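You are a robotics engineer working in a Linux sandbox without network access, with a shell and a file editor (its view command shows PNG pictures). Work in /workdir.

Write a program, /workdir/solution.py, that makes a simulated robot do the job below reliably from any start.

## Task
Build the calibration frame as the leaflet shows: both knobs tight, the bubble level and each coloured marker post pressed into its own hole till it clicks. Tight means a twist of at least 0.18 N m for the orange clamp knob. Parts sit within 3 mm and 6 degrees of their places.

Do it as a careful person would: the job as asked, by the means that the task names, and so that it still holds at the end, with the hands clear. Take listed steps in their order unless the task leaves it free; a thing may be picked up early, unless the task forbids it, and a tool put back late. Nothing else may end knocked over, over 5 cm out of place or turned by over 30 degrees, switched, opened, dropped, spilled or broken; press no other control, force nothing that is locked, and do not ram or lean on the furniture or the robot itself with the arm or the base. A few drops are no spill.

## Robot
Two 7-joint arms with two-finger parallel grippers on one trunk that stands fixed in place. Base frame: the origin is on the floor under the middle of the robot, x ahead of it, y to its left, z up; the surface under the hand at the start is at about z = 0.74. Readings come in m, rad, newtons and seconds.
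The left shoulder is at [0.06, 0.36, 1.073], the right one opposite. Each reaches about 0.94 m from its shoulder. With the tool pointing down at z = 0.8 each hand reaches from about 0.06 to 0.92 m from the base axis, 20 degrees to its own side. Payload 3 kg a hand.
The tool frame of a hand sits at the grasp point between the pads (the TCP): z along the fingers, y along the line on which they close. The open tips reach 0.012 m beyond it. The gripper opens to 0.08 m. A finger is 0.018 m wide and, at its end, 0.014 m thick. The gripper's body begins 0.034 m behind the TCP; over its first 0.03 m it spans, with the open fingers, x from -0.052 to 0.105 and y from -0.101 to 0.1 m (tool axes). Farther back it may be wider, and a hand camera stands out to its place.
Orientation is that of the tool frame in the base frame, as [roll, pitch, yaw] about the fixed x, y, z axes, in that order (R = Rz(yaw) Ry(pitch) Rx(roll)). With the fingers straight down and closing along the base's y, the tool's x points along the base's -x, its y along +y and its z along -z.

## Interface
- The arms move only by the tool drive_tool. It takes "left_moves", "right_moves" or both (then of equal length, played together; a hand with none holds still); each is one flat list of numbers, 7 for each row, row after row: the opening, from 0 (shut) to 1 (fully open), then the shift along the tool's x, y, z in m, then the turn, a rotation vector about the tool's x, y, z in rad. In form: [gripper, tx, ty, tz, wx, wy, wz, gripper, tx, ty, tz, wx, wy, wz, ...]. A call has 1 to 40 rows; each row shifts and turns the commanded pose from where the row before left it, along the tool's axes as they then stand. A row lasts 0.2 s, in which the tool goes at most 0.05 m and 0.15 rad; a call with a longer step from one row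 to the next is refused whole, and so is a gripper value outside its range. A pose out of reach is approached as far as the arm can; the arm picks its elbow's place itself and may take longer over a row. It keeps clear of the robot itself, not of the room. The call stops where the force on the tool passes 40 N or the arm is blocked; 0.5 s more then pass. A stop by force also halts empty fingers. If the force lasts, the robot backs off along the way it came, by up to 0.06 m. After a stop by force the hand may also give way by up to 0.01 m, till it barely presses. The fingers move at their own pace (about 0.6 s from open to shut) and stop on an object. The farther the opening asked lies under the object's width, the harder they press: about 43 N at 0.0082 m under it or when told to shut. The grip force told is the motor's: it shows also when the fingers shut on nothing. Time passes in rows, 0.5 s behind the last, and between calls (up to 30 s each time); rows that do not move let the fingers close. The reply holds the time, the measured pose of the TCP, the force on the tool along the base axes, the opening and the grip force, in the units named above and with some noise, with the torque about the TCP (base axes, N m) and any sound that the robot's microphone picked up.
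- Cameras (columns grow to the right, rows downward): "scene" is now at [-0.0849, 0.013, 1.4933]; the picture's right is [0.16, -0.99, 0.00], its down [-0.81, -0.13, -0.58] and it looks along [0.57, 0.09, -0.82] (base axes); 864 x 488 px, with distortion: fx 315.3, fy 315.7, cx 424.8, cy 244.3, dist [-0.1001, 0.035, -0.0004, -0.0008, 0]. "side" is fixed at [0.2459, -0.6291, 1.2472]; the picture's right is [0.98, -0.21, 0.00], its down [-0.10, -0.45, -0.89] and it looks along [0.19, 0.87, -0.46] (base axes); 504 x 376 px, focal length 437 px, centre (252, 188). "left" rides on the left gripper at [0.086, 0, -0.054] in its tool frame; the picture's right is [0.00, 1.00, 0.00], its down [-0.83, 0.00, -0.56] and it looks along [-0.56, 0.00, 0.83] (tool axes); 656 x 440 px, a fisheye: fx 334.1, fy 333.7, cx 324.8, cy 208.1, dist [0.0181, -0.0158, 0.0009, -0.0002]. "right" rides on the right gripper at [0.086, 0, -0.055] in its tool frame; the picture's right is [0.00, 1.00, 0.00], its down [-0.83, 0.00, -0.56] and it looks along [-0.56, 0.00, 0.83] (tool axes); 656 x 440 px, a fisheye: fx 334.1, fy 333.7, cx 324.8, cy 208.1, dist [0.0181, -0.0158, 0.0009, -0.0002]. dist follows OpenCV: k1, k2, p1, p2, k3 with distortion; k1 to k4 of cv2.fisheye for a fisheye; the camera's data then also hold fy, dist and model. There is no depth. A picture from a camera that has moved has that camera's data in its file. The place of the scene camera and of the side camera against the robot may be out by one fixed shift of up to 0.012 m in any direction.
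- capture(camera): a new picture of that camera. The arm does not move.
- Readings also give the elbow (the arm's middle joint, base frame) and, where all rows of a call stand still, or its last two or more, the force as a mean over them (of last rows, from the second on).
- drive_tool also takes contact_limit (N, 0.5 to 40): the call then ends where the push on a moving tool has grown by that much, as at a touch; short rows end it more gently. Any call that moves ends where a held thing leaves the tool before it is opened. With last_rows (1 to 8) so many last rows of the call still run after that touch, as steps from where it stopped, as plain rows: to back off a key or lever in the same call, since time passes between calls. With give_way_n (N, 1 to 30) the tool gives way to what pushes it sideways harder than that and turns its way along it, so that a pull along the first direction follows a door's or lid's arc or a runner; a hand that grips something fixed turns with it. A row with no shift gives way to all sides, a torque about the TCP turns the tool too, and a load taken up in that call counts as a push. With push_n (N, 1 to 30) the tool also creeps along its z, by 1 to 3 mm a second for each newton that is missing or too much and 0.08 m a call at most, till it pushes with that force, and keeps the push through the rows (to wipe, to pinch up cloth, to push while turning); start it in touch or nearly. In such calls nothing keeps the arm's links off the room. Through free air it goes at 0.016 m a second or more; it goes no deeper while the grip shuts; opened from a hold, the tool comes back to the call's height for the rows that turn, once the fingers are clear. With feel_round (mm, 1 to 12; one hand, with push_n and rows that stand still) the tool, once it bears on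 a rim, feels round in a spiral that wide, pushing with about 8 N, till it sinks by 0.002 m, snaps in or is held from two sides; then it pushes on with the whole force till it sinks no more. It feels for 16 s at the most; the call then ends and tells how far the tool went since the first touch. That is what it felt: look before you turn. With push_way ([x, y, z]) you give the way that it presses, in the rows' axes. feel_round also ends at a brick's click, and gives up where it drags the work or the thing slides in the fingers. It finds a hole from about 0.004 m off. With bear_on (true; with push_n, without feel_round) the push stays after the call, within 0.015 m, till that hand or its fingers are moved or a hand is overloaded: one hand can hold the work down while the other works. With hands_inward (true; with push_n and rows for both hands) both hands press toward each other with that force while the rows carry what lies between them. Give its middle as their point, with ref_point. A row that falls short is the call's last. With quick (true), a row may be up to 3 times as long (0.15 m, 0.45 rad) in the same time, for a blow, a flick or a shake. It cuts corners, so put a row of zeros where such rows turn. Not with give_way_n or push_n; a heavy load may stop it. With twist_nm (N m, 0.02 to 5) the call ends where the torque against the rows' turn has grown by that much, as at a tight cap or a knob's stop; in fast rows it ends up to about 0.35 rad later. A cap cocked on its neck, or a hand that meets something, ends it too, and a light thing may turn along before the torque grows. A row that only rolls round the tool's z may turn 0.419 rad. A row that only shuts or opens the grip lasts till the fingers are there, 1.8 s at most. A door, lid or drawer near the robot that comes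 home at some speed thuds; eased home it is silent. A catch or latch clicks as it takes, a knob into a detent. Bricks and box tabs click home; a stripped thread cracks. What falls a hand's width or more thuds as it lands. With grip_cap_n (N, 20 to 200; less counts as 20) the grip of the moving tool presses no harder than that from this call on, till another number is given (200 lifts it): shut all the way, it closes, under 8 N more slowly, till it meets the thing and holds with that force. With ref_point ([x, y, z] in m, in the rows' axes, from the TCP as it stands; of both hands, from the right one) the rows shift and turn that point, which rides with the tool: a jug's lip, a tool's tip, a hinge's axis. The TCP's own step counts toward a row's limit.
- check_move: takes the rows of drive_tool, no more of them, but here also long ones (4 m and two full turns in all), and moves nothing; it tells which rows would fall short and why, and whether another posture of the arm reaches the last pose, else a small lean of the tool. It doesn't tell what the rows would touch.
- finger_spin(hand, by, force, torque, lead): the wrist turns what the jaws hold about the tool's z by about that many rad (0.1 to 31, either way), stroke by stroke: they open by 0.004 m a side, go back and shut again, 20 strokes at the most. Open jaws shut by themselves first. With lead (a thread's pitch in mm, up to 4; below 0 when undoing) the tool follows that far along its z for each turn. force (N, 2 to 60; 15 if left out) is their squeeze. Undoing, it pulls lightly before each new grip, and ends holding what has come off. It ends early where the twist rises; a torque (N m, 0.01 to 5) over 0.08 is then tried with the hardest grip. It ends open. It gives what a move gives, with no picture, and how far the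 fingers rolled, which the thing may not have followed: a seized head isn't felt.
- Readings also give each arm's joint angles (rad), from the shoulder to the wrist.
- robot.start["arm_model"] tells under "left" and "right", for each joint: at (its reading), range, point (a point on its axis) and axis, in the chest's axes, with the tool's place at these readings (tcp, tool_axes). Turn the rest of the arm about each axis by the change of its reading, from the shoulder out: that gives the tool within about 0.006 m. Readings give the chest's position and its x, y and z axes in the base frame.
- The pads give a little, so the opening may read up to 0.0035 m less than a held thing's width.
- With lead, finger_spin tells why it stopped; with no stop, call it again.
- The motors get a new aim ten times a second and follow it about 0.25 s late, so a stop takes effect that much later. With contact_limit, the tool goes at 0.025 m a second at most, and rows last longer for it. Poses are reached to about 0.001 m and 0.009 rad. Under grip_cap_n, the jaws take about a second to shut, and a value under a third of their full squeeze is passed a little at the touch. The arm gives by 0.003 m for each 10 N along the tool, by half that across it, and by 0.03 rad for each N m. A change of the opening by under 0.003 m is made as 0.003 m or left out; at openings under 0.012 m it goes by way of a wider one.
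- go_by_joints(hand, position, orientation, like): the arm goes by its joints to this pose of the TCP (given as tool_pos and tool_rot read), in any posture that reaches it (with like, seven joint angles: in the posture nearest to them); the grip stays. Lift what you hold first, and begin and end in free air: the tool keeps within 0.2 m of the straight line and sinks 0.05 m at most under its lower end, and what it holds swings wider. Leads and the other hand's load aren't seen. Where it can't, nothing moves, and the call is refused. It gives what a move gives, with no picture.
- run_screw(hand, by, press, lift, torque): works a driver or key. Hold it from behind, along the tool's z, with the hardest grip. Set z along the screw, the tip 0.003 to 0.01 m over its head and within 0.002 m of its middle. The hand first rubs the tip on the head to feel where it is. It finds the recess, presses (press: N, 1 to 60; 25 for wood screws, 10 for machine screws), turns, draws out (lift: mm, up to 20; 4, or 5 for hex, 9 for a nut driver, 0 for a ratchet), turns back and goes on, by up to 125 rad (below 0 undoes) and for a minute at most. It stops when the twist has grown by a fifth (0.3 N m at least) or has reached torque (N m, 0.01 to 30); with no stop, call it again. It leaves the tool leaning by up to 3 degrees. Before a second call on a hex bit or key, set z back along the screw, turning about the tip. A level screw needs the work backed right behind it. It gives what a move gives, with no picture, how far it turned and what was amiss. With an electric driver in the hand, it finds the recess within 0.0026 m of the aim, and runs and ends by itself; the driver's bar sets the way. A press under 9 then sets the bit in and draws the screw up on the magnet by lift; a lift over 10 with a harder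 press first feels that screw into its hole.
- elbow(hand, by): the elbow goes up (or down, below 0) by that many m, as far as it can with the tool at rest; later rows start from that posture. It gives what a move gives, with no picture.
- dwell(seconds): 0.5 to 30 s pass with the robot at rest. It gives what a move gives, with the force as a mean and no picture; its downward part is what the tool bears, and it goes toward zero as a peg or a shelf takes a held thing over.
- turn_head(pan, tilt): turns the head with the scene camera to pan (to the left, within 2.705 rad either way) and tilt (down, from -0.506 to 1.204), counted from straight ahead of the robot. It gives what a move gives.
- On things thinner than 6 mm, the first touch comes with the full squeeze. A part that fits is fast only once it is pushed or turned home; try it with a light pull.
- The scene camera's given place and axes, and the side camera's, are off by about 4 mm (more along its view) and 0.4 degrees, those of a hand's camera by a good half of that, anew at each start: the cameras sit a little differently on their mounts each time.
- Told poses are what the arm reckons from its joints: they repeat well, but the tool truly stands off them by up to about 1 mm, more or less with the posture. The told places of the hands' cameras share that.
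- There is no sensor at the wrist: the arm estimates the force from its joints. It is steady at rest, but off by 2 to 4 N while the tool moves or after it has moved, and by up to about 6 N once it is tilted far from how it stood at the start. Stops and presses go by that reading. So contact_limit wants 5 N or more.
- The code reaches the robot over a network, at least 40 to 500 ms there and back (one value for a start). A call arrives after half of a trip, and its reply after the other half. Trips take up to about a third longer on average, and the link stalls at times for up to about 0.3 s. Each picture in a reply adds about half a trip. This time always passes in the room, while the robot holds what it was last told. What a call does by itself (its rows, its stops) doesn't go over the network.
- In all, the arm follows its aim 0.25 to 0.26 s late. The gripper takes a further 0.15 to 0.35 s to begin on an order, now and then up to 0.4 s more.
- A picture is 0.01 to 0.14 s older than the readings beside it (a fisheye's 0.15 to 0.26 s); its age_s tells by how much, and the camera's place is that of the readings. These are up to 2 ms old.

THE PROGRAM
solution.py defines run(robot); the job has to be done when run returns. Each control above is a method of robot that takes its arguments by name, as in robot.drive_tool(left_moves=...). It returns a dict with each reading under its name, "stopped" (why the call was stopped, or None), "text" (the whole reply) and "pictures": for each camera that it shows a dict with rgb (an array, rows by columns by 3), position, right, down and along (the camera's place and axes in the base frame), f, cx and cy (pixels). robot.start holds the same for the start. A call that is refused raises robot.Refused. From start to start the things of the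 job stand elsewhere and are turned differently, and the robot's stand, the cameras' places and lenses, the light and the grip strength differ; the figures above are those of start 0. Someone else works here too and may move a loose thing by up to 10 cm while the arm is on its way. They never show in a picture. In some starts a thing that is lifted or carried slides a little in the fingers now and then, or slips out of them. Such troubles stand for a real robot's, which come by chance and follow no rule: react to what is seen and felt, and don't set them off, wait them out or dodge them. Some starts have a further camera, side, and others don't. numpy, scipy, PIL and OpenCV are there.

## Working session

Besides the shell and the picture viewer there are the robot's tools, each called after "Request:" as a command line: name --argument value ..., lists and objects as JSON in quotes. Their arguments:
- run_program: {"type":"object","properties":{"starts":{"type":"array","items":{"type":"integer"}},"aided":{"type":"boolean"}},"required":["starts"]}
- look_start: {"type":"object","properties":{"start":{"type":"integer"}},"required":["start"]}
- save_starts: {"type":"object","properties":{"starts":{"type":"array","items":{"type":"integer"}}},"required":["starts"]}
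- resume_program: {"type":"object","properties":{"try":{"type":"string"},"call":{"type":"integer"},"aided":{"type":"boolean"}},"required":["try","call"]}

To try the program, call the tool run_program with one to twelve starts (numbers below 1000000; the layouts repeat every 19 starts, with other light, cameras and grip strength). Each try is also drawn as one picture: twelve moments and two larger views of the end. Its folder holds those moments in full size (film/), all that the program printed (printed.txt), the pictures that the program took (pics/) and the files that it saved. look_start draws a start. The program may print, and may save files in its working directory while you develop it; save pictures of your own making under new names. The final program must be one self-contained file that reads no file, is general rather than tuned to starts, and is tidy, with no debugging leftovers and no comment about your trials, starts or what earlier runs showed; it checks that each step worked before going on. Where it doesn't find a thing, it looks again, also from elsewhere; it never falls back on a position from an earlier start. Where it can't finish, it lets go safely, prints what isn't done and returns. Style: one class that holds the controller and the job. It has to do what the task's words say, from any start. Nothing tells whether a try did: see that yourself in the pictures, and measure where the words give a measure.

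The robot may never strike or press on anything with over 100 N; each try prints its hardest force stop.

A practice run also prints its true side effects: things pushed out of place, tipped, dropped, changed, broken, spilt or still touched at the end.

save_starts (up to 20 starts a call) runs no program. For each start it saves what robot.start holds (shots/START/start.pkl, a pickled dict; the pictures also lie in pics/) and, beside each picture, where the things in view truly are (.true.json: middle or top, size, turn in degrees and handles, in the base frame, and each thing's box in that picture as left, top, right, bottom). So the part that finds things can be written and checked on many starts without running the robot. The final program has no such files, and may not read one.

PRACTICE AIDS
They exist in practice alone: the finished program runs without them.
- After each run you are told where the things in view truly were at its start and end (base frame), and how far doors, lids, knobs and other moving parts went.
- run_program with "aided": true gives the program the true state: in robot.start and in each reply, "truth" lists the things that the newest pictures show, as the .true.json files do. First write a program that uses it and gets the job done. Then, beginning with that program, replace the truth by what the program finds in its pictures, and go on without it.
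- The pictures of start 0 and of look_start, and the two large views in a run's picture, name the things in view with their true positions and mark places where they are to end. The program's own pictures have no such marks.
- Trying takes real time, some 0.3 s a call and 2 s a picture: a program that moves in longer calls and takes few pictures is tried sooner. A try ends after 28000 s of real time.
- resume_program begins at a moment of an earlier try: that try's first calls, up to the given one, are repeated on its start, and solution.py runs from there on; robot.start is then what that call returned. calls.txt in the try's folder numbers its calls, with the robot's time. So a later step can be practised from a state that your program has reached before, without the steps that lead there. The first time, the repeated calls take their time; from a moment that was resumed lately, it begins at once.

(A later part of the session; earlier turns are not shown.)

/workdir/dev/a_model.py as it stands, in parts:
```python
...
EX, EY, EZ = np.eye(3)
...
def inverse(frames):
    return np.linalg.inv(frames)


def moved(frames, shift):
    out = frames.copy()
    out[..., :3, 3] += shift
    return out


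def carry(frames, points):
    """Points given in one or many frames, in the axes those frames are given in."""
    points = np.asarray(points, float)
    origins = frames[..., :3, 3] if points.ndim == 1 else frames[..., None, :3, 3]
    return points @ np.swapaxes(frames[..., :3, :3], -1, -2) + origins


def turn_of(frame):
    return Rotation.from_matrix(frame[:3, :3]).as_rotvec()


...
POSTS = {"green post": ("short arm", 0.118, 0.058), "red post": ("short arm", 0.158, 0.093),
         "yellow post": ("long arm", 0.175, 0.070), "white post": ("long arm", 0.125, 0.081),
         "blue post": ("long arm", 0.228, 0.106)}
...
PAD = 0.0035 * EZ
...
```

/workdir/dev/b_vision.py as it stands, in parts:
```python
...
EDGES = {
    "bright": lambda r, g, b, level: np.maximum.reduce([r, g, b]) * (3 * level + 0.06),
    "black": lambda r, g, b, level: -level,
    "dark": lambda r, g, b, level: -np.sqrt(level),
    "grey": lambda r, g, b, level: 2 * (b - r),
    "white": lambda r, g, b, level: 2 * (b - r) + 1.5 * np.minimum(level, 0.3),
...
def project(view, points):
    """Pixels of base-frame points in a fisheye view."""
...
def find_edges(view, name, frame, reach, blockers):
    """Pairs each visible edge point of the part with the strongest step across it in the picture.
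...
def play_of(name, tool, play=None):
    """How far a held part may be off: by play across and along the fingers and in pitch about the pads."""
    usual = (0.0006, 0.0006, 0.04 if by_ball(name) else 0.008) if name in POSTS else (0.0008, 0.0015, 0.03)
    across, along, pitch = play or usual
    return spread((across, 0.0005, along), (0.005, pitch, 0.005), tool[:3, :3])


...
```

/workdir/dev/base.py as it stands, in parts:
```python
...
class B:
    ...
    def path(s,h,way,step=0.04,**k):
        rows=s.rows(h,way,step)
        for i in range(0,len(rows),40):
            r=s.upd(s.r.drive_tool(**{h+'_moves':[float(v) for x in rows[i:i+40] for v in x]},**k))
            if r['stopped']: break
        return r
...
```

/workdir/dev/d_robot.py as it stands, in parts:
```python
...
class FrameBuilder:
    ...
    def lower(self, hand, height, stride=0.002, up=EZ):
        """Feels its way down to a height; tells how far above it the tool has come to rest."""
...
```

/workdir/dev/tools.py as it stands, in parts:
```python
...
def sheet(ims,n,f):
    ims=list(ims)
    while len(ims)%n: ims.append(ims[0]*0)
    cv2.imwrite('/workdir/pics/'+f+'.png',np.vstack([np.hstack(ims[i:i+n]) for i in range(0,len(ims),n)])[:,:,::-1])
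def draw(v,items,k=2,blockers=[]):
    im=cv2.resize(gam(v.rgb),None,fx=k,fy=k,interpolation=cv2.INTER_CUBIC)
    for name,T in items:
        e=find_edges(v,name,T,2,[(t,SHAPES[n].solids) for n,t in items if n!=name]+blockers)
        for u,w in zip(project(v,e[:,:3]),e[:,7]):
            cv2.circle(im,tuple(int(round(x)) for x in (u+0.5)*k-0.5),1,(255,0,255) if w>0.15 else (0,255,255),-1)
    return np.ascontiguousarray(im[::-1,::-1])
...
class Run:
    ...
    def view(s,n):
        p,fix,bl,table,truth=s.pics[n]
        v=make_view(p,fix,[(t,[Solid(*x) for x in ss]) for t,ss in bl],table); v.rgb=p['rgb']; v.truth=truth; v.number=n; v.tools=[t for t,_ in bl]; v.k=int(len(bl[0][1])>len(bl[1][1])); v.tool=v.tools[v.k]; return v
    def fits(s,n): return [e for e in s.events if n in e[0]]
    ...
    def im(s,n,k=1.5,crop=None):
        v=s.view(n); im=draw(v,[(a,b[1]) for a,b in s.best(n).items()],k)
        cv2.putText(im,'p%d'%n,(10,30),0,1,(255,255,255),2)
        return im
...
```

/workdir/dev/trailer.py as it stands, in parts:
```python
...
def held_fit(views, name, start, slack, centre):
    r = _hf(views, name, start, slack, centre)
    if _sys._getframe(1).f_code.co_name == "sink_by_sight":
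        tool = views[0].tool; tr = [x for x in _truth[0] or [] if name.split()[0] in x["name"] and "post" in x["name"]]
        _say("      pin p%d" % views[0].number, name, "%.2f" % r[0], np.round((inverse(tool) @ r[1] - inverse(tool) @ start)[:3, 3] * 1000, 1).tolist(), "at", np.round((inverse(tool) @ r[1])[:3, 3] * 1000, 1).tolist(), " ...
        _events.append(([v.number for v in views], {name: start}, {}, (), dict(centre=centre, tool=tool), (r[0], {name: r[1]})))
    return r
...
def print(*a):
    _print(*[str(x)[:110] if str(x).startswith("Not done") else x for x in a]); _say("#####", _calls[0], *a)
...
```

```bash
cd /workdir; cat dev/tools.py; cat dev/v.py; cat dev/z.py; cat dev/s.py; cat dev/t30.py
```

```text
import glob,pickle,sys
src=''.join(open('/workdir/dev/'+f).read() for f in sorted(__import__('os').listdir('/workdir/dev')) if f[1]=='_' and f[0] in 'abcd' and f.endswith('.py'))
exec(src)
np.set_printoptions(precision=4,suppress=True,linewidth=200)
def mount_of(start,h):
    p=start['pictures'][h]; told=pose(p['position'],np.stack([p[k] for k in ('right','down','along')],1))
    return inverse(pose(start[h+'_tool_pos'],Rotation.from_euler('xyz',start[h+'_tool_rot']).as_matrix()))@told
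def lv(f,mount,fix=np.eye(4)):
    r=pickle.load(open(f,'rb')); h,p=list(r['pictures'].items())[0]
    v=make_view(p,fix,[(eye_of(p)@inverse(mount),PALM[:2]+finger_solids(r['last'][h+'_opening']))]); v.rgb=p['rgb']; v.truth=r.get('truth'); return v
def gam(im,g=0.6): return (255*(im/255.)**g).astype('uint8')
def sheet(ims,n,f):
    ims=list(ims)
    while len(ims)%n: ims.append(ims[0]*0)
    cv2.imwrite('/workdir/pics/'+f+'.png',np.vstack([np.hstack(ims[i:i+n]) for i in range(0,len(ims),n)])[:,:,::-1])
def draw(v,items,k=2,blockers=[]):
    im=cv2.resize(gam(v.rgb),None,fx=k,fy=k,interpolation=cv2.INTER_CUBIC)
    for name,T in items:
        e=find_edges(v,name,T,2,[(t,SHAPES[n].solids) for n,t in items if n!=name]+blockers)
        for u,w in zip(project(v,e[:,:3]),e[:,7]):
            cv2.circle(im,tuple(int(round(x)) for x in (u+0.5)*k-0.5),1,(255,0,255) if w>0.15 else (0,255,255),-1)
    return np.ascontiguousarray(im[::-1,::-1])
def show(T): return np.round(np.r_[T[:3,3]*1000,np.degrees(turn_of(T))],2)
def survey_of(n,fix=None):
    st,out=pickle.load(open(glob.glob('/workdir/runs/019_start%d/survey.pkl'%n)[0],'rb')); vs=[]; truth={}
    for h,p,last,t in out:
        v=make_view(p,np.eye(4) if fix is None else fix[h],[(eye_of(p)@inverse(mount_of(st,h)),PALM[:2]+finger_solids(last[h+'_opening']))]); v.rgb=p['rgb']; v.side=h; vs.append(v)
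        for x in t: truth[x['name'],tuple(x['centre'])]=x
    return vs,list(truth.values())
def true_poses(truth):
    out={}; k=0
    for t in truth:
        n,c,a=t['name'],np.array(t['centre']),np.radians(t['yaw'])
        base=flat(c[0],c[1],TABLE,a)
        if 'corner' in n: out['corner']=base@pose((-0.0305,-0.0305,0))
        elif 'frame arm' in n: out[n.split()[0]+' arm']=base@pose((-(ARMS[n.split()[0]+' arm'][0]+BAR_START)/2,0,0))
        elif 'knob' in n and k<2: out[list(KNOBS)[k]]=base; k+=1
        elif 'level' in n: out['level']=base
        elif 'post' in n:
            m=n.split()[0]+' post'
            out[m]=flat(c[0],c[1],c[2]-POSTS[m][2]/2) if t['tilt']<20 else flat(c[0],c[1],TABLE,a+np.pi)@pose((-POSTS[m][2]/2,0,0))@SHAPES[m].rests[0]
        elif 'calibration' in n: out['leaflet']=flat(c[0],c[1],TABLE,a+np.pi/2)@pose((-0.0965,0,0))@SHAPES['leaflet'].rests[0]
    if 'blue post' in out: out['rack']=flat(out['blue post'][0,3]-0.048,out['blue post'][1,3],TABLE)
    return out
class Run:
    def __init__(s,tag):
        s.dir=glob.glob('/workdir/runs/%s'%tag)[0]
        s.pics,s.events,s.scene,s.fixes,s.tables=pickle.load(open(s.dir+'/data.pkl','rb'))
    def view(s,n):
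        p,fix,bl,table,truth=s.pics[n]
        v=make_view(p,fix,[(t,[Solid(*x) for x in ss]) for t,ss in bl],table); v.rgb=p['rgb']; v.truth=truth; v.number=n; v.tools=[t for t,_ in bl]; v.k=int(len(bl[0][1])>len(bl[1][1])); v.tool=v.tools[v.k]; return v
    def fits(s,n): return [e for e in s.events if n in e[0]]
    def best(s,n):
        out={}
        for e in s.fits(n):
            for name,T in e[5][1].items():
                if name not in out or e[5][0]>out[name][0]: out[name]=(e[5][0],T)
        return out
    def im(s,n,k=1.5,crop=None):
        v=s.view(n); im=draw(v,[(a,b[1]) for a,b in s.best(n).items()],k)
        cv2.putText(im,'p%d'%n,(10,30),0,1,(255,255,255),2)
        return im
    def refix(s,fixes):
        for n in range(len(s.pics)):
            k=int(len(s.pics[n][2][0][1])>len(s.pics[n][2][1][1])); p=list(s.pics[n]); p[1]=fixes[HANDS[k]]; s.pics[n]=tuple(p)
exec(open('/workdir/dev/tools.py').read())
ims=[]
for a in sys.argv[1:]:
    if '_' in a: r=Run(a)
    else: ims.append(cv2.resize(r.im(int(a),1.5),None,fx=0.8,fy=0.8,interpolation=cv2.INTER_AREA))
sheet(ims,2,'v')
# zoom on a post's pin: TAG n n n ...
exec(open('/workdir/dev/tools.py').read())
ims=[]
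for a in sys.argv[1:]:
    if '_' in a: r=Run(a); continue
    n=int(a); v=r.view(n); b=r.best(n); name=[x for x in b if x in POSTS][0]; k=4
    im=draw(v,[(x,y[1]) for x,y in b.items()],k)
    F=b[name][1]; sz=np.array(v.size[::-1])
    for P,c in ((carry(F,0.0028*spokes(16)),(0,255,255)),):
        for u in project(v,P): cv2.circle(im,tuple(int(x) for x in (sz-0.5-u)*k),1,c,-1)
    u=((sz-project(v,carry(F,0.015*EZ)))*k).astype(int); u[1]=np.clip(u[1],220,im.shape[0]-260)
    im=np.ascontiguousarray(im[u[1]-220:u[1]+260,u[0]-160:u[0]+160]); cv2.putText(im,'p%d'%n,(5,25),0,0.8,(255,255,0),2); ims.append(im)
    tr=[x for x in v.truth if name.split()[0] in x['name'] and 'post' in x['name']]
    if tr: print(n,name,'fit mid',(carry(F,POSTS[name][2]/2*EZ)*1000).round(1),'tilt %.1f'%np.degrees(np.arccos(F[2,2])),'truth',tr[0]['centre'],tr[0]['tilt'],'tool',show(v.tool)[:3],v.tool[:2,0].round(2))
sheet(ims,5,'v')
# states: TAG first last
exec(open('/workdir/dev/tools.py').read())
S=pickle.load(open('/workdir/runs/%s/states.pkl'%sys.argv[1],'rb')); a,b=int(sys.argv[2]),int(sys.argv[3])
for n,name,k,r in S:
    if a<=n<=b:
        h='left' if 'left_moves' in k or k.get('hand')=='left' else 'right'
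        mv=np.array(k.get(h+'_moves',[0]*7)).reshape(-1,7)
        R=Rotation.from_euler('xyz',r[h+'_tool_rot']).as_matrix()
        print(n,name[:5],h[0],'rows',len(mv),'sum',(mv[:,1:4].sum(0)*1000).round(0),np.degrees(mv[:,4:].sum(0)).round(0),'->',(np.array(r[h+'_tool_pos'])*1000).round(0),'z',R[:,2].round(2),'x',R[:,0].round(2),'F',r[h+'_ft_force'],'o',r[h+'_opening'],(r['stopped'] or '')[:70],r[h+'_joint angles'] if len(sys.argv)>4 else '')
# crops round a place in the last survey: TAG firstpic x y ...
exec(open('/workdir/dev/tools.py').read())
a=sys.argv[1:]; ims=[]
for tag,n,x,y in zip(a[::4],a[1::4],a[2::4],a[3::4]):
    r=Run(tag); n=int(n)%len(r.pics); P=np.array([float(x),float(y),0.75]); c=[]
    for k in range(n,n+10):
        v=r.view(k); u=project(v,P[None])[0]
        if 30<u[0]<620 and 30<u[1]<410 and v.free[int(u[1]),int(u[0])]: c.append((norm(v.eye[:3,3]-P),k,v,u))
    c=sorted(c,key=lambda e:e[0]); c=(c*4)[:4]
    for d,k,v,u in c:
        h=int(os.environ.get('H',60)) if (os:=__import__('os')) else 0
        im=cv2.getRectSubPix(gam(v.rgb),(2*h,2*h),tuple(map(float,u))); im=np.ascontiguousarray(cv2.resize(im,(380,380),interpolation=cv2.INTER_CUBIC)[::-1,::-1])
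        cv2.putText(im,'%s p%d'%(tag[-2:],k),(5,20),0,0.7,(255,255,255),2); ims.append(im)
sheet(ims,4,'v')
```

```bash
cd /workdir; python dev/z.py 041_start101 81 82 115 147 148 2>&1 | tail -3; python dev/s.py 041_start101 700 716
```

```text
    tr=[x for x in v.truth if name.split()[0] in x['name'] and 'post' in x['name']]
                   ^^^^^^^
TypeError: 'NoneType' object is not iterable
700 drive l rows 1 sum [-0. -0.  0.] [ 0. -0.  0.] -> [659. 215. 831.] z [-0.05  0.08 -1.  ] x [-0.49  0.86  0.1 ] F [0.7, 0.5, 0.2] o 0.0173  
701 drive l rows 9 sum [-6.  0.  7.] [0. 0. 0.] -> [660. 212. 822.] z [-0.05  0.08 -1.  ] x [-0.49  0.86  0.1 ] F [0.7, 1.4, -1.0] o 0.0173  
702 drive l rows 4 sum [-1.  0.  7.] [0. 0. 0.] -> [661. 212. 818.] z [-0.05  0.08 -1.  ] x [-0.49  0.86  0.1 ] F [-0.4, 0.9, 0.1] o 0.0173 stopped in row 4 (left hand): the force on the tool changed by as much 
703 drive l rows 2 sum [-0.  0.  3.] [0. 0. 0.] -> [661. 212. 818.] z [-0.05  0.08 -1.  ] x [-0.49  0.86  0.1 ] F [-0.2, 0.7, -0.1] o 0.0173 stopped in row 2 (left hand): the force on the tool changed by as much 
704 drive l rows 1 sum [-0.  0.  1.] [0. 0. 0.] -> [661. 212. 818.] z [-0.05  0.08 -1.  ] x [-0.49  0.86  0.1 ] F [-0.6, 1.0, 2.6] o 0.0173  
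705 drive l rows 1 sum [-0.  0.  1.] [0. 0. 0.] -> [661. 211. 818.] z [-0.05  0.08 -1.  ] x [-0.5   0.86  0.1 ] F [-1.4, 1.3, 6.5] o 0.0173  
706 drive l rows 1 sum [-0.  0.  1.] [0. 0. 0.] -> [661. 211. 818.] z [-0.05  0.09 -1.  ] x [-0.49  0.86  0.1 ] F [0.3, 0.3, 7.9] o 0.0173  
707 drive l rows 1 sum [-0. -0.  1.] [0. 0. 0.] -> [661. 211. 818.] z [-0.05  0.09 -1.  ] x [-0.49  0.86  0.1 ] F [0.2, 0.8, 12.4] o 0.0173  
708 drive l rows 1 sum [-0. -0.  1.] [0. 0. 0.] -> [661. 210. 818.] z [-0.05  0.09 -1.  ] x [-0.49  0.86  0.1 ] F [0.1, 0.5, 14.4] o 0.0173  
709 drive l rows 1 sum [-0. -0.  1.] [0. 0. 0.] -> [662. 210. 817.] z [-0.05  0.08 -1.  ] x [-0.49  0.86  0.09] F [0.5, -1.0, 17.6] o 0.0173  
710 drive l rows 1 sum [-0. -0.  1.] [0. 0. 0.] -> [662. 210. 817.] z [-0.04  0.08 -1.  ] x [-0.49  0.86  0.09] F [1.1, -0.2, 19.8] o 0.0173  
711 drive l rows 1 sum [-0. -0.  1.] [0. 0. 0.] -> [662. 210. 817.] z [-0.04  0.08 -1.  ] x [-0.49  0.86  0.09] F [0.8, -1.4, 23.2] o 0.0173  
712 drive l rows 1 sum [-0. -0.  1.] [0. 0. 0.] -> [663. 209. 817.] z [-0.04  0.08 -1.  ] x [-0.49  0.86  0.09] F [1.5, -1.8, 25.4] o 0.0172  
713 drive l rows 4 sum [  1.   0. -13.] [0. 0. 0.] -> [661. 212. 817.] z [-0.05  0.08 -1.  ] x [-0.49  0.86  0.1 ] F [1.2, 0.8, 3.2] o 0.0172  
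714 drive l rows 1 sum [0. 0. 0.] [0. 0. 0.] -> [660. 212. 816.] z [-0.05  0.08 -1.  ] x [-0.49  0.86  0.1 ] F [-0.3, 1.7, 1.1] o 0.0332  
715 drive l rows 4 sum [  5.   0. -50.] [0. 0. 0.] -> [660. 212. 866.] z [-0.05  0.08 -1.  ] x [-0.49  0.86  0.1 ] F [-0.5, 1.8, -1.7] o 0.0332  
716 drive l rows 1 sum [0. 0. 0.] [0. 0. 0.] -> [660. 212. 866.] z [-0.05  0.08 -1.  ] x [-0.49  0.86  0.1 ] F [-0.6, 1.4, -0.8] o 0.0  
```

View /workdir/pics/v.png

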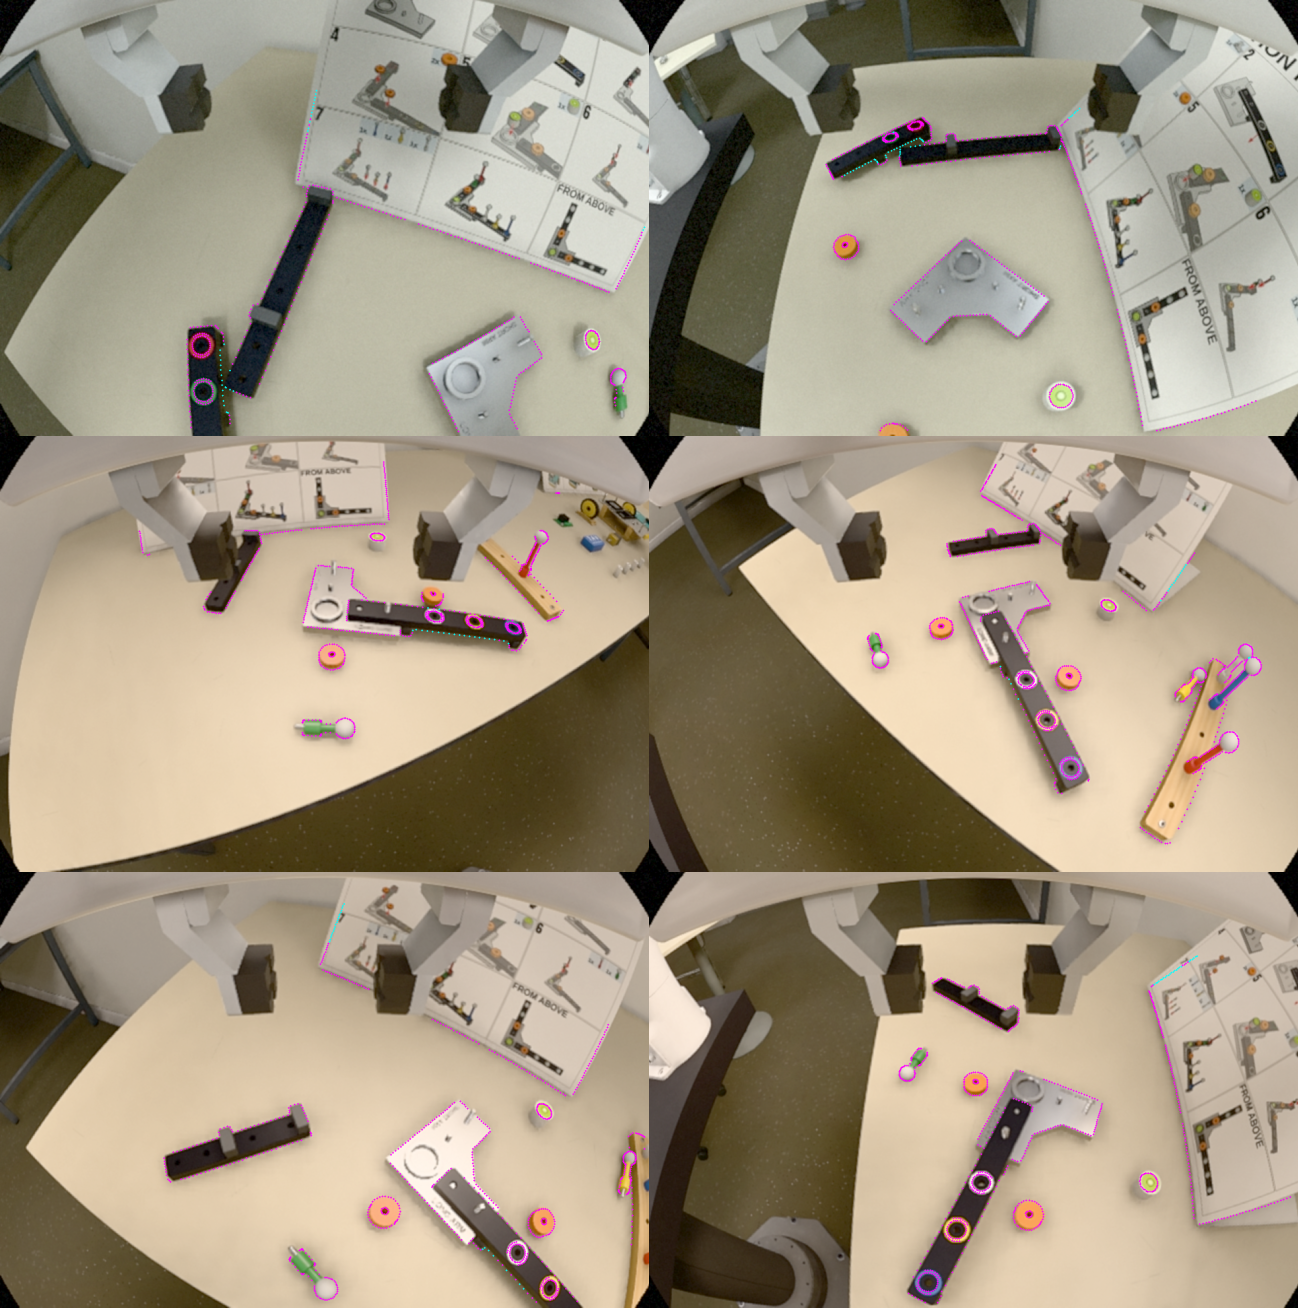

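```bash
cd /workdir; sed -i 's/for x in v.truth if/for x in v.truth or [] if/' dev/z.py; python dev/z.py 041_start101 81 82 115 147 148 2>&1 | tail -3
```

```text
(no output)
```

View /workdir/pics/v.png

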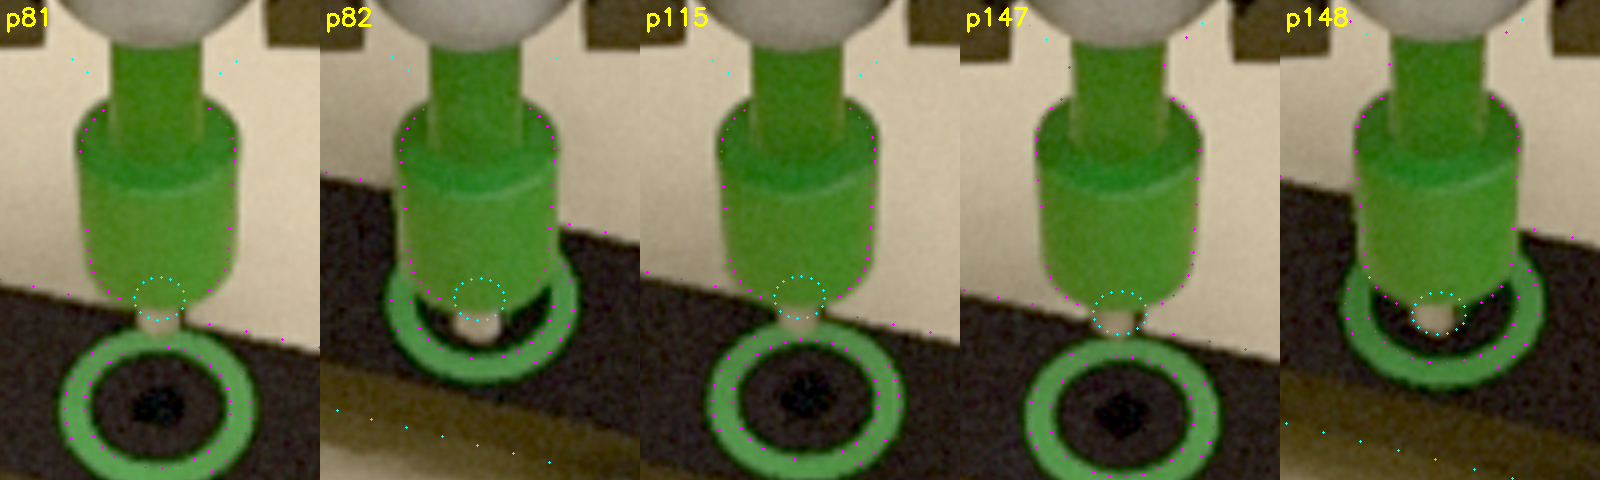

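```bash
cd /workdir; cat dev/t27.py; cat dev/t29.py; cat > dev/t33.py <<'E'
exec(open('/workdir/dev/tools.py').read())
r=Run(sys.argv[1]); ims=[]
for n in map(int,sys.argv[2:]):
    e=[e for e in r.fits(n) if 'tool' in e[4]][0]; name=list(e[1])[0]; exp=e[1][name]; tool=e[4]['tool']; views=[r.view(k) for k in e[0]]
    pad=carry(tool,PAD); slack=play_of(name,tool,e[4].get('play'))
    for slide in (0,0.004,0.008,0.012):
        s,F=held_fit(views,name,moved(exp,-slide*EZ),slack,pad); d=inverse(tool)@F@inverse(exp)@tool
        E=find_edges(views[0],name,F,2,[]); txt=''
        for c in np.unique(E[:,8]):
            q=E[E[:,8]==c]; txt+=' %s n%d good%d gap%.2f'%(list(EDGES)[int(c)],len(q),((abs(q[:,3])<1.2)&(q[:,7]>0.15)).sum(),np.median(q[:,3]))
        print(n,slide,'%.2f'%s,np.round((carry(d,PAD)-PAD)*1000,1),np.degrees(turn_of(d)).round(1),txt)
        if slide in(0,0.008):
            v=views[0];k=3; im=draw(v,[(name,F)],k); sz=np.array(v.size[::-1]); u=((sz-project(v,carry(F,0.03*EZ)))*k).astype(int)
            ims.append(np.ascontiguousarray(im[max(u[1]-300,0):max(u[1]-300,0)+540,u[0]-190:u[0]+190]))
sheet(ims,4,'v')
E
python dev/t33.py 041_start101 81 147
```

```text
# re-run recorded single-view fits on arms with the current model: TAGs
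exec(open('/workdir/dev/tools.py').read())
for tag in sys.argv[1:]:
    r=Run(tag); out=[]
    for ns,parts,others,a,k,res in r.events:
        if 'tool' in k or not set(parts)&set(ARMS) or res[0]<0.5: continue
        s,p=fit([r.view(n) for n in ns],parts,others,*a,**k); n=[x for x in parts if x in ARMS][0]
        out.append((s-res[0],*(1000*(inverse(res[1][n])@p[n]@pose((0.13,0,0)))[:2,3]-(130,0))))
    out=np.array(out); print(tag,len(out),'mean',out.mean(0).round(2),'sd',out.std(0).round(2),'min',out.min(0).round(2),'max',out.max(0).round(2))
import glob,re,pickle,os,numpy as np
for d in sorted(glob.glob('/workdir/runs/0*_start*')):
    f=d+'/log.txt'
    if not os.path.exists(f): continue
    L=open(f).read().split('\n')
    out=[]
    for i,l in enumerate(L):
        if l.startswith('#####') and 'slipped' in l and not any('CHAOS' in x for x in L[max(i-3,0):i]):
            call=int(l.split()[1]); name=re.search('the (.*) slipped',l).group(1)
            s=''
            try:
                st=pickle.load(open(d+'/states.pkl','rb'))
                e=[x for x in st if x[0]==call][0]; h='left' if 'left_moves' in e[2] else 'right'
                s='z=%.0f rows %d at %s'%(1000*(e[3][h+'_tool_pos'][2]-0.74),len(e[2][h+'_moves'])//7,np.round(e[3][h+'_tool_pos'][:2],2))
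                n=sum(1 for x in st if x[0]<=call and x[1]=='dwell')
                pics=pickle.load(open(d+'/data.pkl','rb'))[0]
                T={ (t['name'],t['tilt'],tuple(np.round(t['centre'],2).tolist())) for p in pics[n:n+10] for t in (p[4] or []) if name.split()[-1] in t['name'] and (name.split()[0] in t['name'] or 'knob' in name)}
                s+=' '+str([(t[1],t[2]) for t in T])
            except Exception as ex: s+=' ? '+str(ex)[:30]
            out.append((call,name,s))
    for o in out: print(d[14:],*o)
print(len(glob.glob('/workdir/runs/0[23]*_start*')))Traceback (most recent call last):
  File "/workdir/dev/t33.py", line 5, in <module>
    pad=carry(tool,PAD); slack=play_of(name,tool,e[4].get('play'))
                               ~~~~~~~^^^^^^^^^^^^^^^^^^^^^^^^^^^^
  File "<string>", line 727, in play_of
ValueError: The truth value of an array with more than one element is ambiguous. Use a.any() or a.all()
```

View /workdir/pics/v.png

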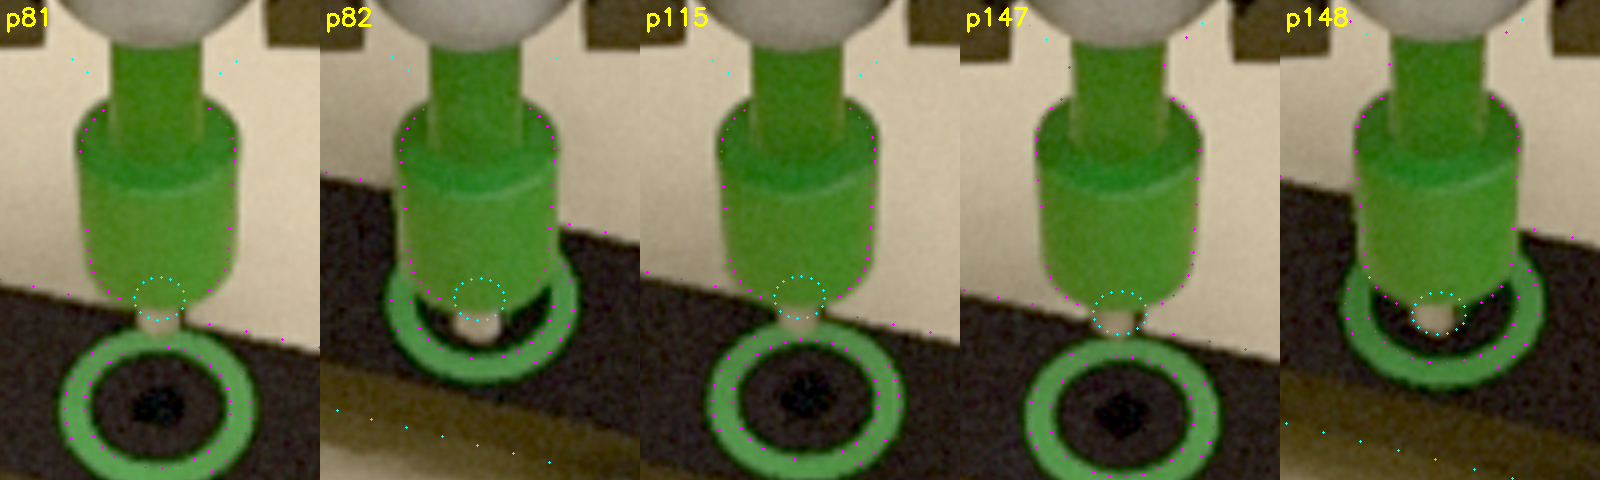

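```bash
cd /workdir; sed -i "s/slack=play_of(name,tool,e\[4\].get('play'))/slack=e[4].get('play',play_of(name,tool))/" dev/t33.py; python dev/t33.py 041_start101 81 147 && echo ok
```

```text
81 0 0.55 [-0.2 -0.4  0. ] [ 0.1  1.1 -0. ]  grey n14 good5 gap-0.15 green n32 good20 gap0.97
81 0.004 0.73 [-0.6 -0.4  3.7] [ 0.1 -2.9  0. ]  grey n14 good3 gap1.16 green n32 good30 gap0.30
81 0.008 0.83 [-1.6 -0.3  7. ] [ 0.1 -6.   0. ]  grey n14 good5 gap-0.18 green n30 good28 gap-0.45
81 0.012 0.27 [-0.4 -0.4 11.6] [ 0.1 -0.6  0. ]  grey n15 good3 gap-0.49 green n30 good10 gap-0.13
147 0 0.67 [-0.1  0.3  0.2] [-0.2 -2.1 -0. ]  grey n14 good6 gap0.02 green n32 good25 gap1.02
147 0.004 0.67 [-1.   0.4  3.5] [-0.1 -5.8 -0. ]  grey n14 good4 gap0.05 green n30 good30 gap-0.08
147 0.008 0.39 [-0.7  0.4  7.8] [-0.1 -2.6 -0. ]  grey n14 good4 gap-0.32 green n30 good16 gap0.30
147 0.012 0.24 [-0.6  0.2 11.8] [-0.1 -1.6 -0. ]  grey n15 good8 gap-0.36 green n30 good12 gap-0.08
ok
```

View /workdir/pics/v.png

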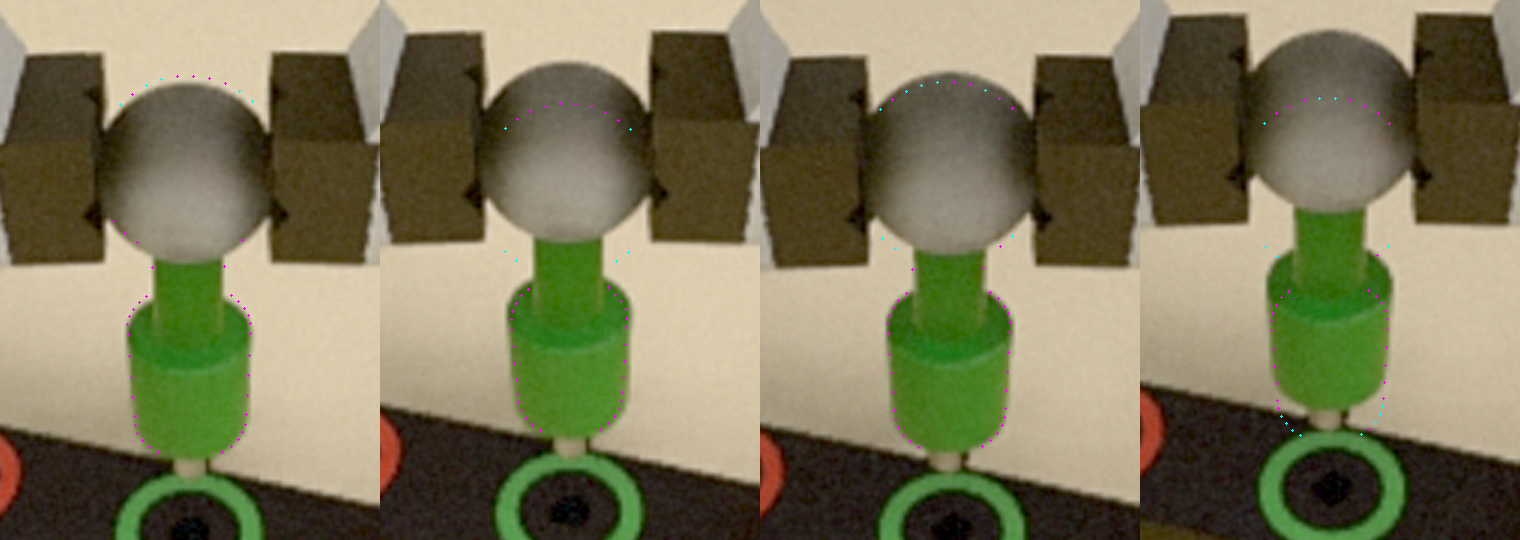

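```bash
cd /workdir; cat > dev/t34.py <<'E'
exec(open('/workdir/dev/tools.py').read())
import os
for d in sorted(glob.glob('/workdir/runs/03[3-7]_start*')+glob.glob('/workdir/runs/041_start*')):
    if not os.path.exists(d+'/data.pkl'): continue
    r=Run(d[14:]); L=open(d+'/log.txt').read().split('\n')
    for e in r.events:
        name=list(e[1])[0]
        if 'play' not in e[4] or name not in POSTS or len(e[0])>1: continue
        exp=e[1][name]; tool=e[4]['tool']; views=[r.view(k) for k in e[0]]; pad=carry(tool,PAD); slack=play_of(name,tool)
        fits=[held_fit(views,name,moved(exp,-0.004*k*EZ),slack,pad) for k in range(8)]
        s=np.array([f[0] for f in fits]); k=s.argmax()
        i=[j for j,l in enumerate(L) if 'held p%d '%e[0][0] in l]
        low=[l.split('->')[1].split()[0] for l in L[i[0]:i[0]+7] if ' lower(' in l][:1] if i else ''
        if k or s[0]<0.3: print(d[14:],e[0][0],name,(s*100).round().astype(int),low,L[i[0]].split('post')[1] if i else '')
E
timeout 560 python dev/t34.py
```

```text
033_start1 50 yellow post [29 24 17 16 17 12  9 12] ['0.0025']  0.29 [0.7, 0.4, 1.0] [-0.1, 0.1, 0.0]
033_start1 54 blue post [33 47 27 20 18 17 15  9] ['0.0002']  0.43 [-0.9, 0.6, 3.4] [-0.2, -0.5, -0.0]
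033_start1 58 white post [13 12 10 11  9  5  7  5] ['0.0023']  0.13 [-0.1, 0.3, 0.1] [-0.2, -0.1, -0.0]
033_start12 92 white post [22 20 12 10  6  8 10  7] ['0.0004']  0.22 [0.5, 0.2, 0.3] [-0.0, 0.2, 0.0]
033_start14 47 green post [85 92 67 22 25 23 12  7] ['0.0066']  0.88 [-0.6, 0.6, 3.9] [-0.1, -4.0, -0.0]
033_start14 70 white post [26 14 14 10 10  7 10 11] ['0.0087']  0.26 [-0.0, -0.4, 0.0] [0.1, -0.0, 0.0]
033_start15 50 green post [90 94 93 66 25 18  8  7] ['-0.0001']  0.90 [0.8, 1.0, 1.8] [-0.2, 0.3, 0.0]
033_start15 62 yellow post [35 22 50 15 18  9  8  8] ['0.0002']  0.42 [-0.5, -0.2, 6.3] [-0.0, 0.1, 0.0]
033_start15 66 blue post [58 62 48 32 28 24 23 11] ['-0.0003']  0.58 [-1.1, 0.4, 3.6] [-0.1, -0.9, -0.0]
033_start16 63 blue post [40 38 42 34 24 27 22 11] ['0.0111']  0.40 [0.7, -0.9, 0.3] [0.2, 0.7, -0.0]
033_start16 69 white post [22 12  8  7  8  6  7  6] ['0.0091']  0.22 [-0.1, -0.6, -0.1] [0.2, -0.1, 0.0]
033_start4 37 green post [82 86 79 18 20 20 11  5] ['0.0008']  0.82 [-0.7, -0.6, 3.5] [0.1, -1.8, 0.0]
033_start8 55 white post [24 17 14 13  8  7  8 10] []  0.24 [0.1, 0.9, 0.1] [-0.2, -0.0, -0.0]
036_start25 118 green post [36 67 65 23 23 13  9  6] ['0.0056']  0.63 [-0.7, 0.9, 4.2] [-0.2, -5.0, -0.0]
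036_start25 124 red post [30 35 20 13 18 11  7  9] ['-0.0003']  0.31 [0.1, 1.3, 2.8] [-0.3, -0.6, 0.1]
036_start25 130 yellow post [29 19 23 24 17 12 10 10] []  0.29 [0.8, 1.2, 0.9] [0.0, 0.1, -0.0]
036_start25 138 white post [25 12  9  9  6  6  7  8] ['0.0090']  0.25 [-0.3, -0.2, -0.1] [0.2, -0.1, 0.0]
037_start17 119 yellow post [36 40 24 15 14  9  7 11] ['0.0010']  0.36 [0.4, 0.7, 0.2] [-0.1, 0.2, 0.0]
037_start17 123 blue post [54 55 33 33 30 23 15 14] []  0.54 [0.7, -0.8, 1.1] [0.1, 0.4, -0.0]
037_start17 127 white post [13 20 16 23 25 16 22 35] []  0.16 [0.3, 1.1, 4.4] [-0.2, 0.1, -0.0]
041_start100 39 green post [51 61 56 18 13 14 10  6] ['0.0002']  0.57 [-0.8, 0.6, 4.0] [-0.1, -5.0, -0.0]
041_start100 45 red post [45 45 15 17 18 22 10  6] ['0.0026']  0.45 [-0.6, 0.7, -0.1] [0.2, -0.2, 0.0]
041_start100 72 white post [9 8 9 9 6 7 9 9] ['0.0021']  0.09 [0.1, -0.1, 0.2] [-0.1, -0.0, 0.0]
041_start101 63 green post [70 81 93 36 29 19  7  8] ['0.0040']  0.85 [-1.3, -0.7, 7.6] [0.1, -6.1, 0.0]
041_start101 81 green post [55 73 83 27 27 20  9  7] ['0.0027']  0.75 [-1.6, -0.3, 7.0] [0.1, -6.0, 0.0]
041_start101 99 green post [67 69 81 35 24 20  9  6] ['0.0036']  0.73 [-1.4, -0.0, 7.3] [-0.0, -5.9, -0.0]
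041_start101 115 green post [67 68 76 35 30 23 11  6] ['0.0024']  0.68 [-1.5, -0.1, 7.3] [0.0, -6.2, 0.0]
041_start101 131 green post [66 67 80 26 22 25  6  7] ['0.0015']  0.72 [-1.6, -0.1, 7.4] [-0.0, -7.6, -0.0]
041_start101 202 white post [27 19  9 12  8  7  9  6] ['0.0123']  0.27 [0.1, 0.3, 0.1] [-0.0, -0.0, -0.0]
041_start103 75 white post [18 19 10 11  9  7  7  8] ['0.0120']  0.18 [0.5, 0.1, 0.1] [-0.1, 0.3, 0.0]
041_start104 64 red post [69 75 54 20 21 18 14 10] ['0.0002']  0.71 [-0.4, 0.4, 4.0] [-0.0, -0.3, -0.0]
041_start104 72 yellow post [26 19 16 14 14 10  9  7] ['0.0072']  0.26 [0.5, -0.2, 0.4] [0.1, 0.1, -0.0]
041_start104 83 white post [26 27 13  9  7  8  7  6] ['0.0019']  0.26 [0.2, 0.4, 0.3] [-0.3, 0.1, 0.0]
041_start105 57 white post [16 15 18 12  7  7  7  7] ['0.0089']  0.16 [0.1, 0.3, 0.3] [-0.2, -0.1, -0.0]
041_start106 50 green post [93 94 67 31 27 22  8  6] ['0.0005']  0.93 [0.3, 0.3, 1.0] [-0.1, -1.2, -0.0]
041_start106 68 white post [25 17 17 13  9 11 11 12] ['0.0106']  0.25 [-0.5, -0.1, -0.5] [0.1, -0.1, 0.0]
041_start107 35 green post [57 83 74 32 15 16  8  6] ['-0.0006']  0.79 [-0.5, -0.2, 3.7] [-0.0, -1.4, -0.0]
041_start107 49 yellow post [28 30 15 11 12 12  9 12] []  0.28 [0.4, -0.1, 0.6] [-0.1, 0.1, 0.0]
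```

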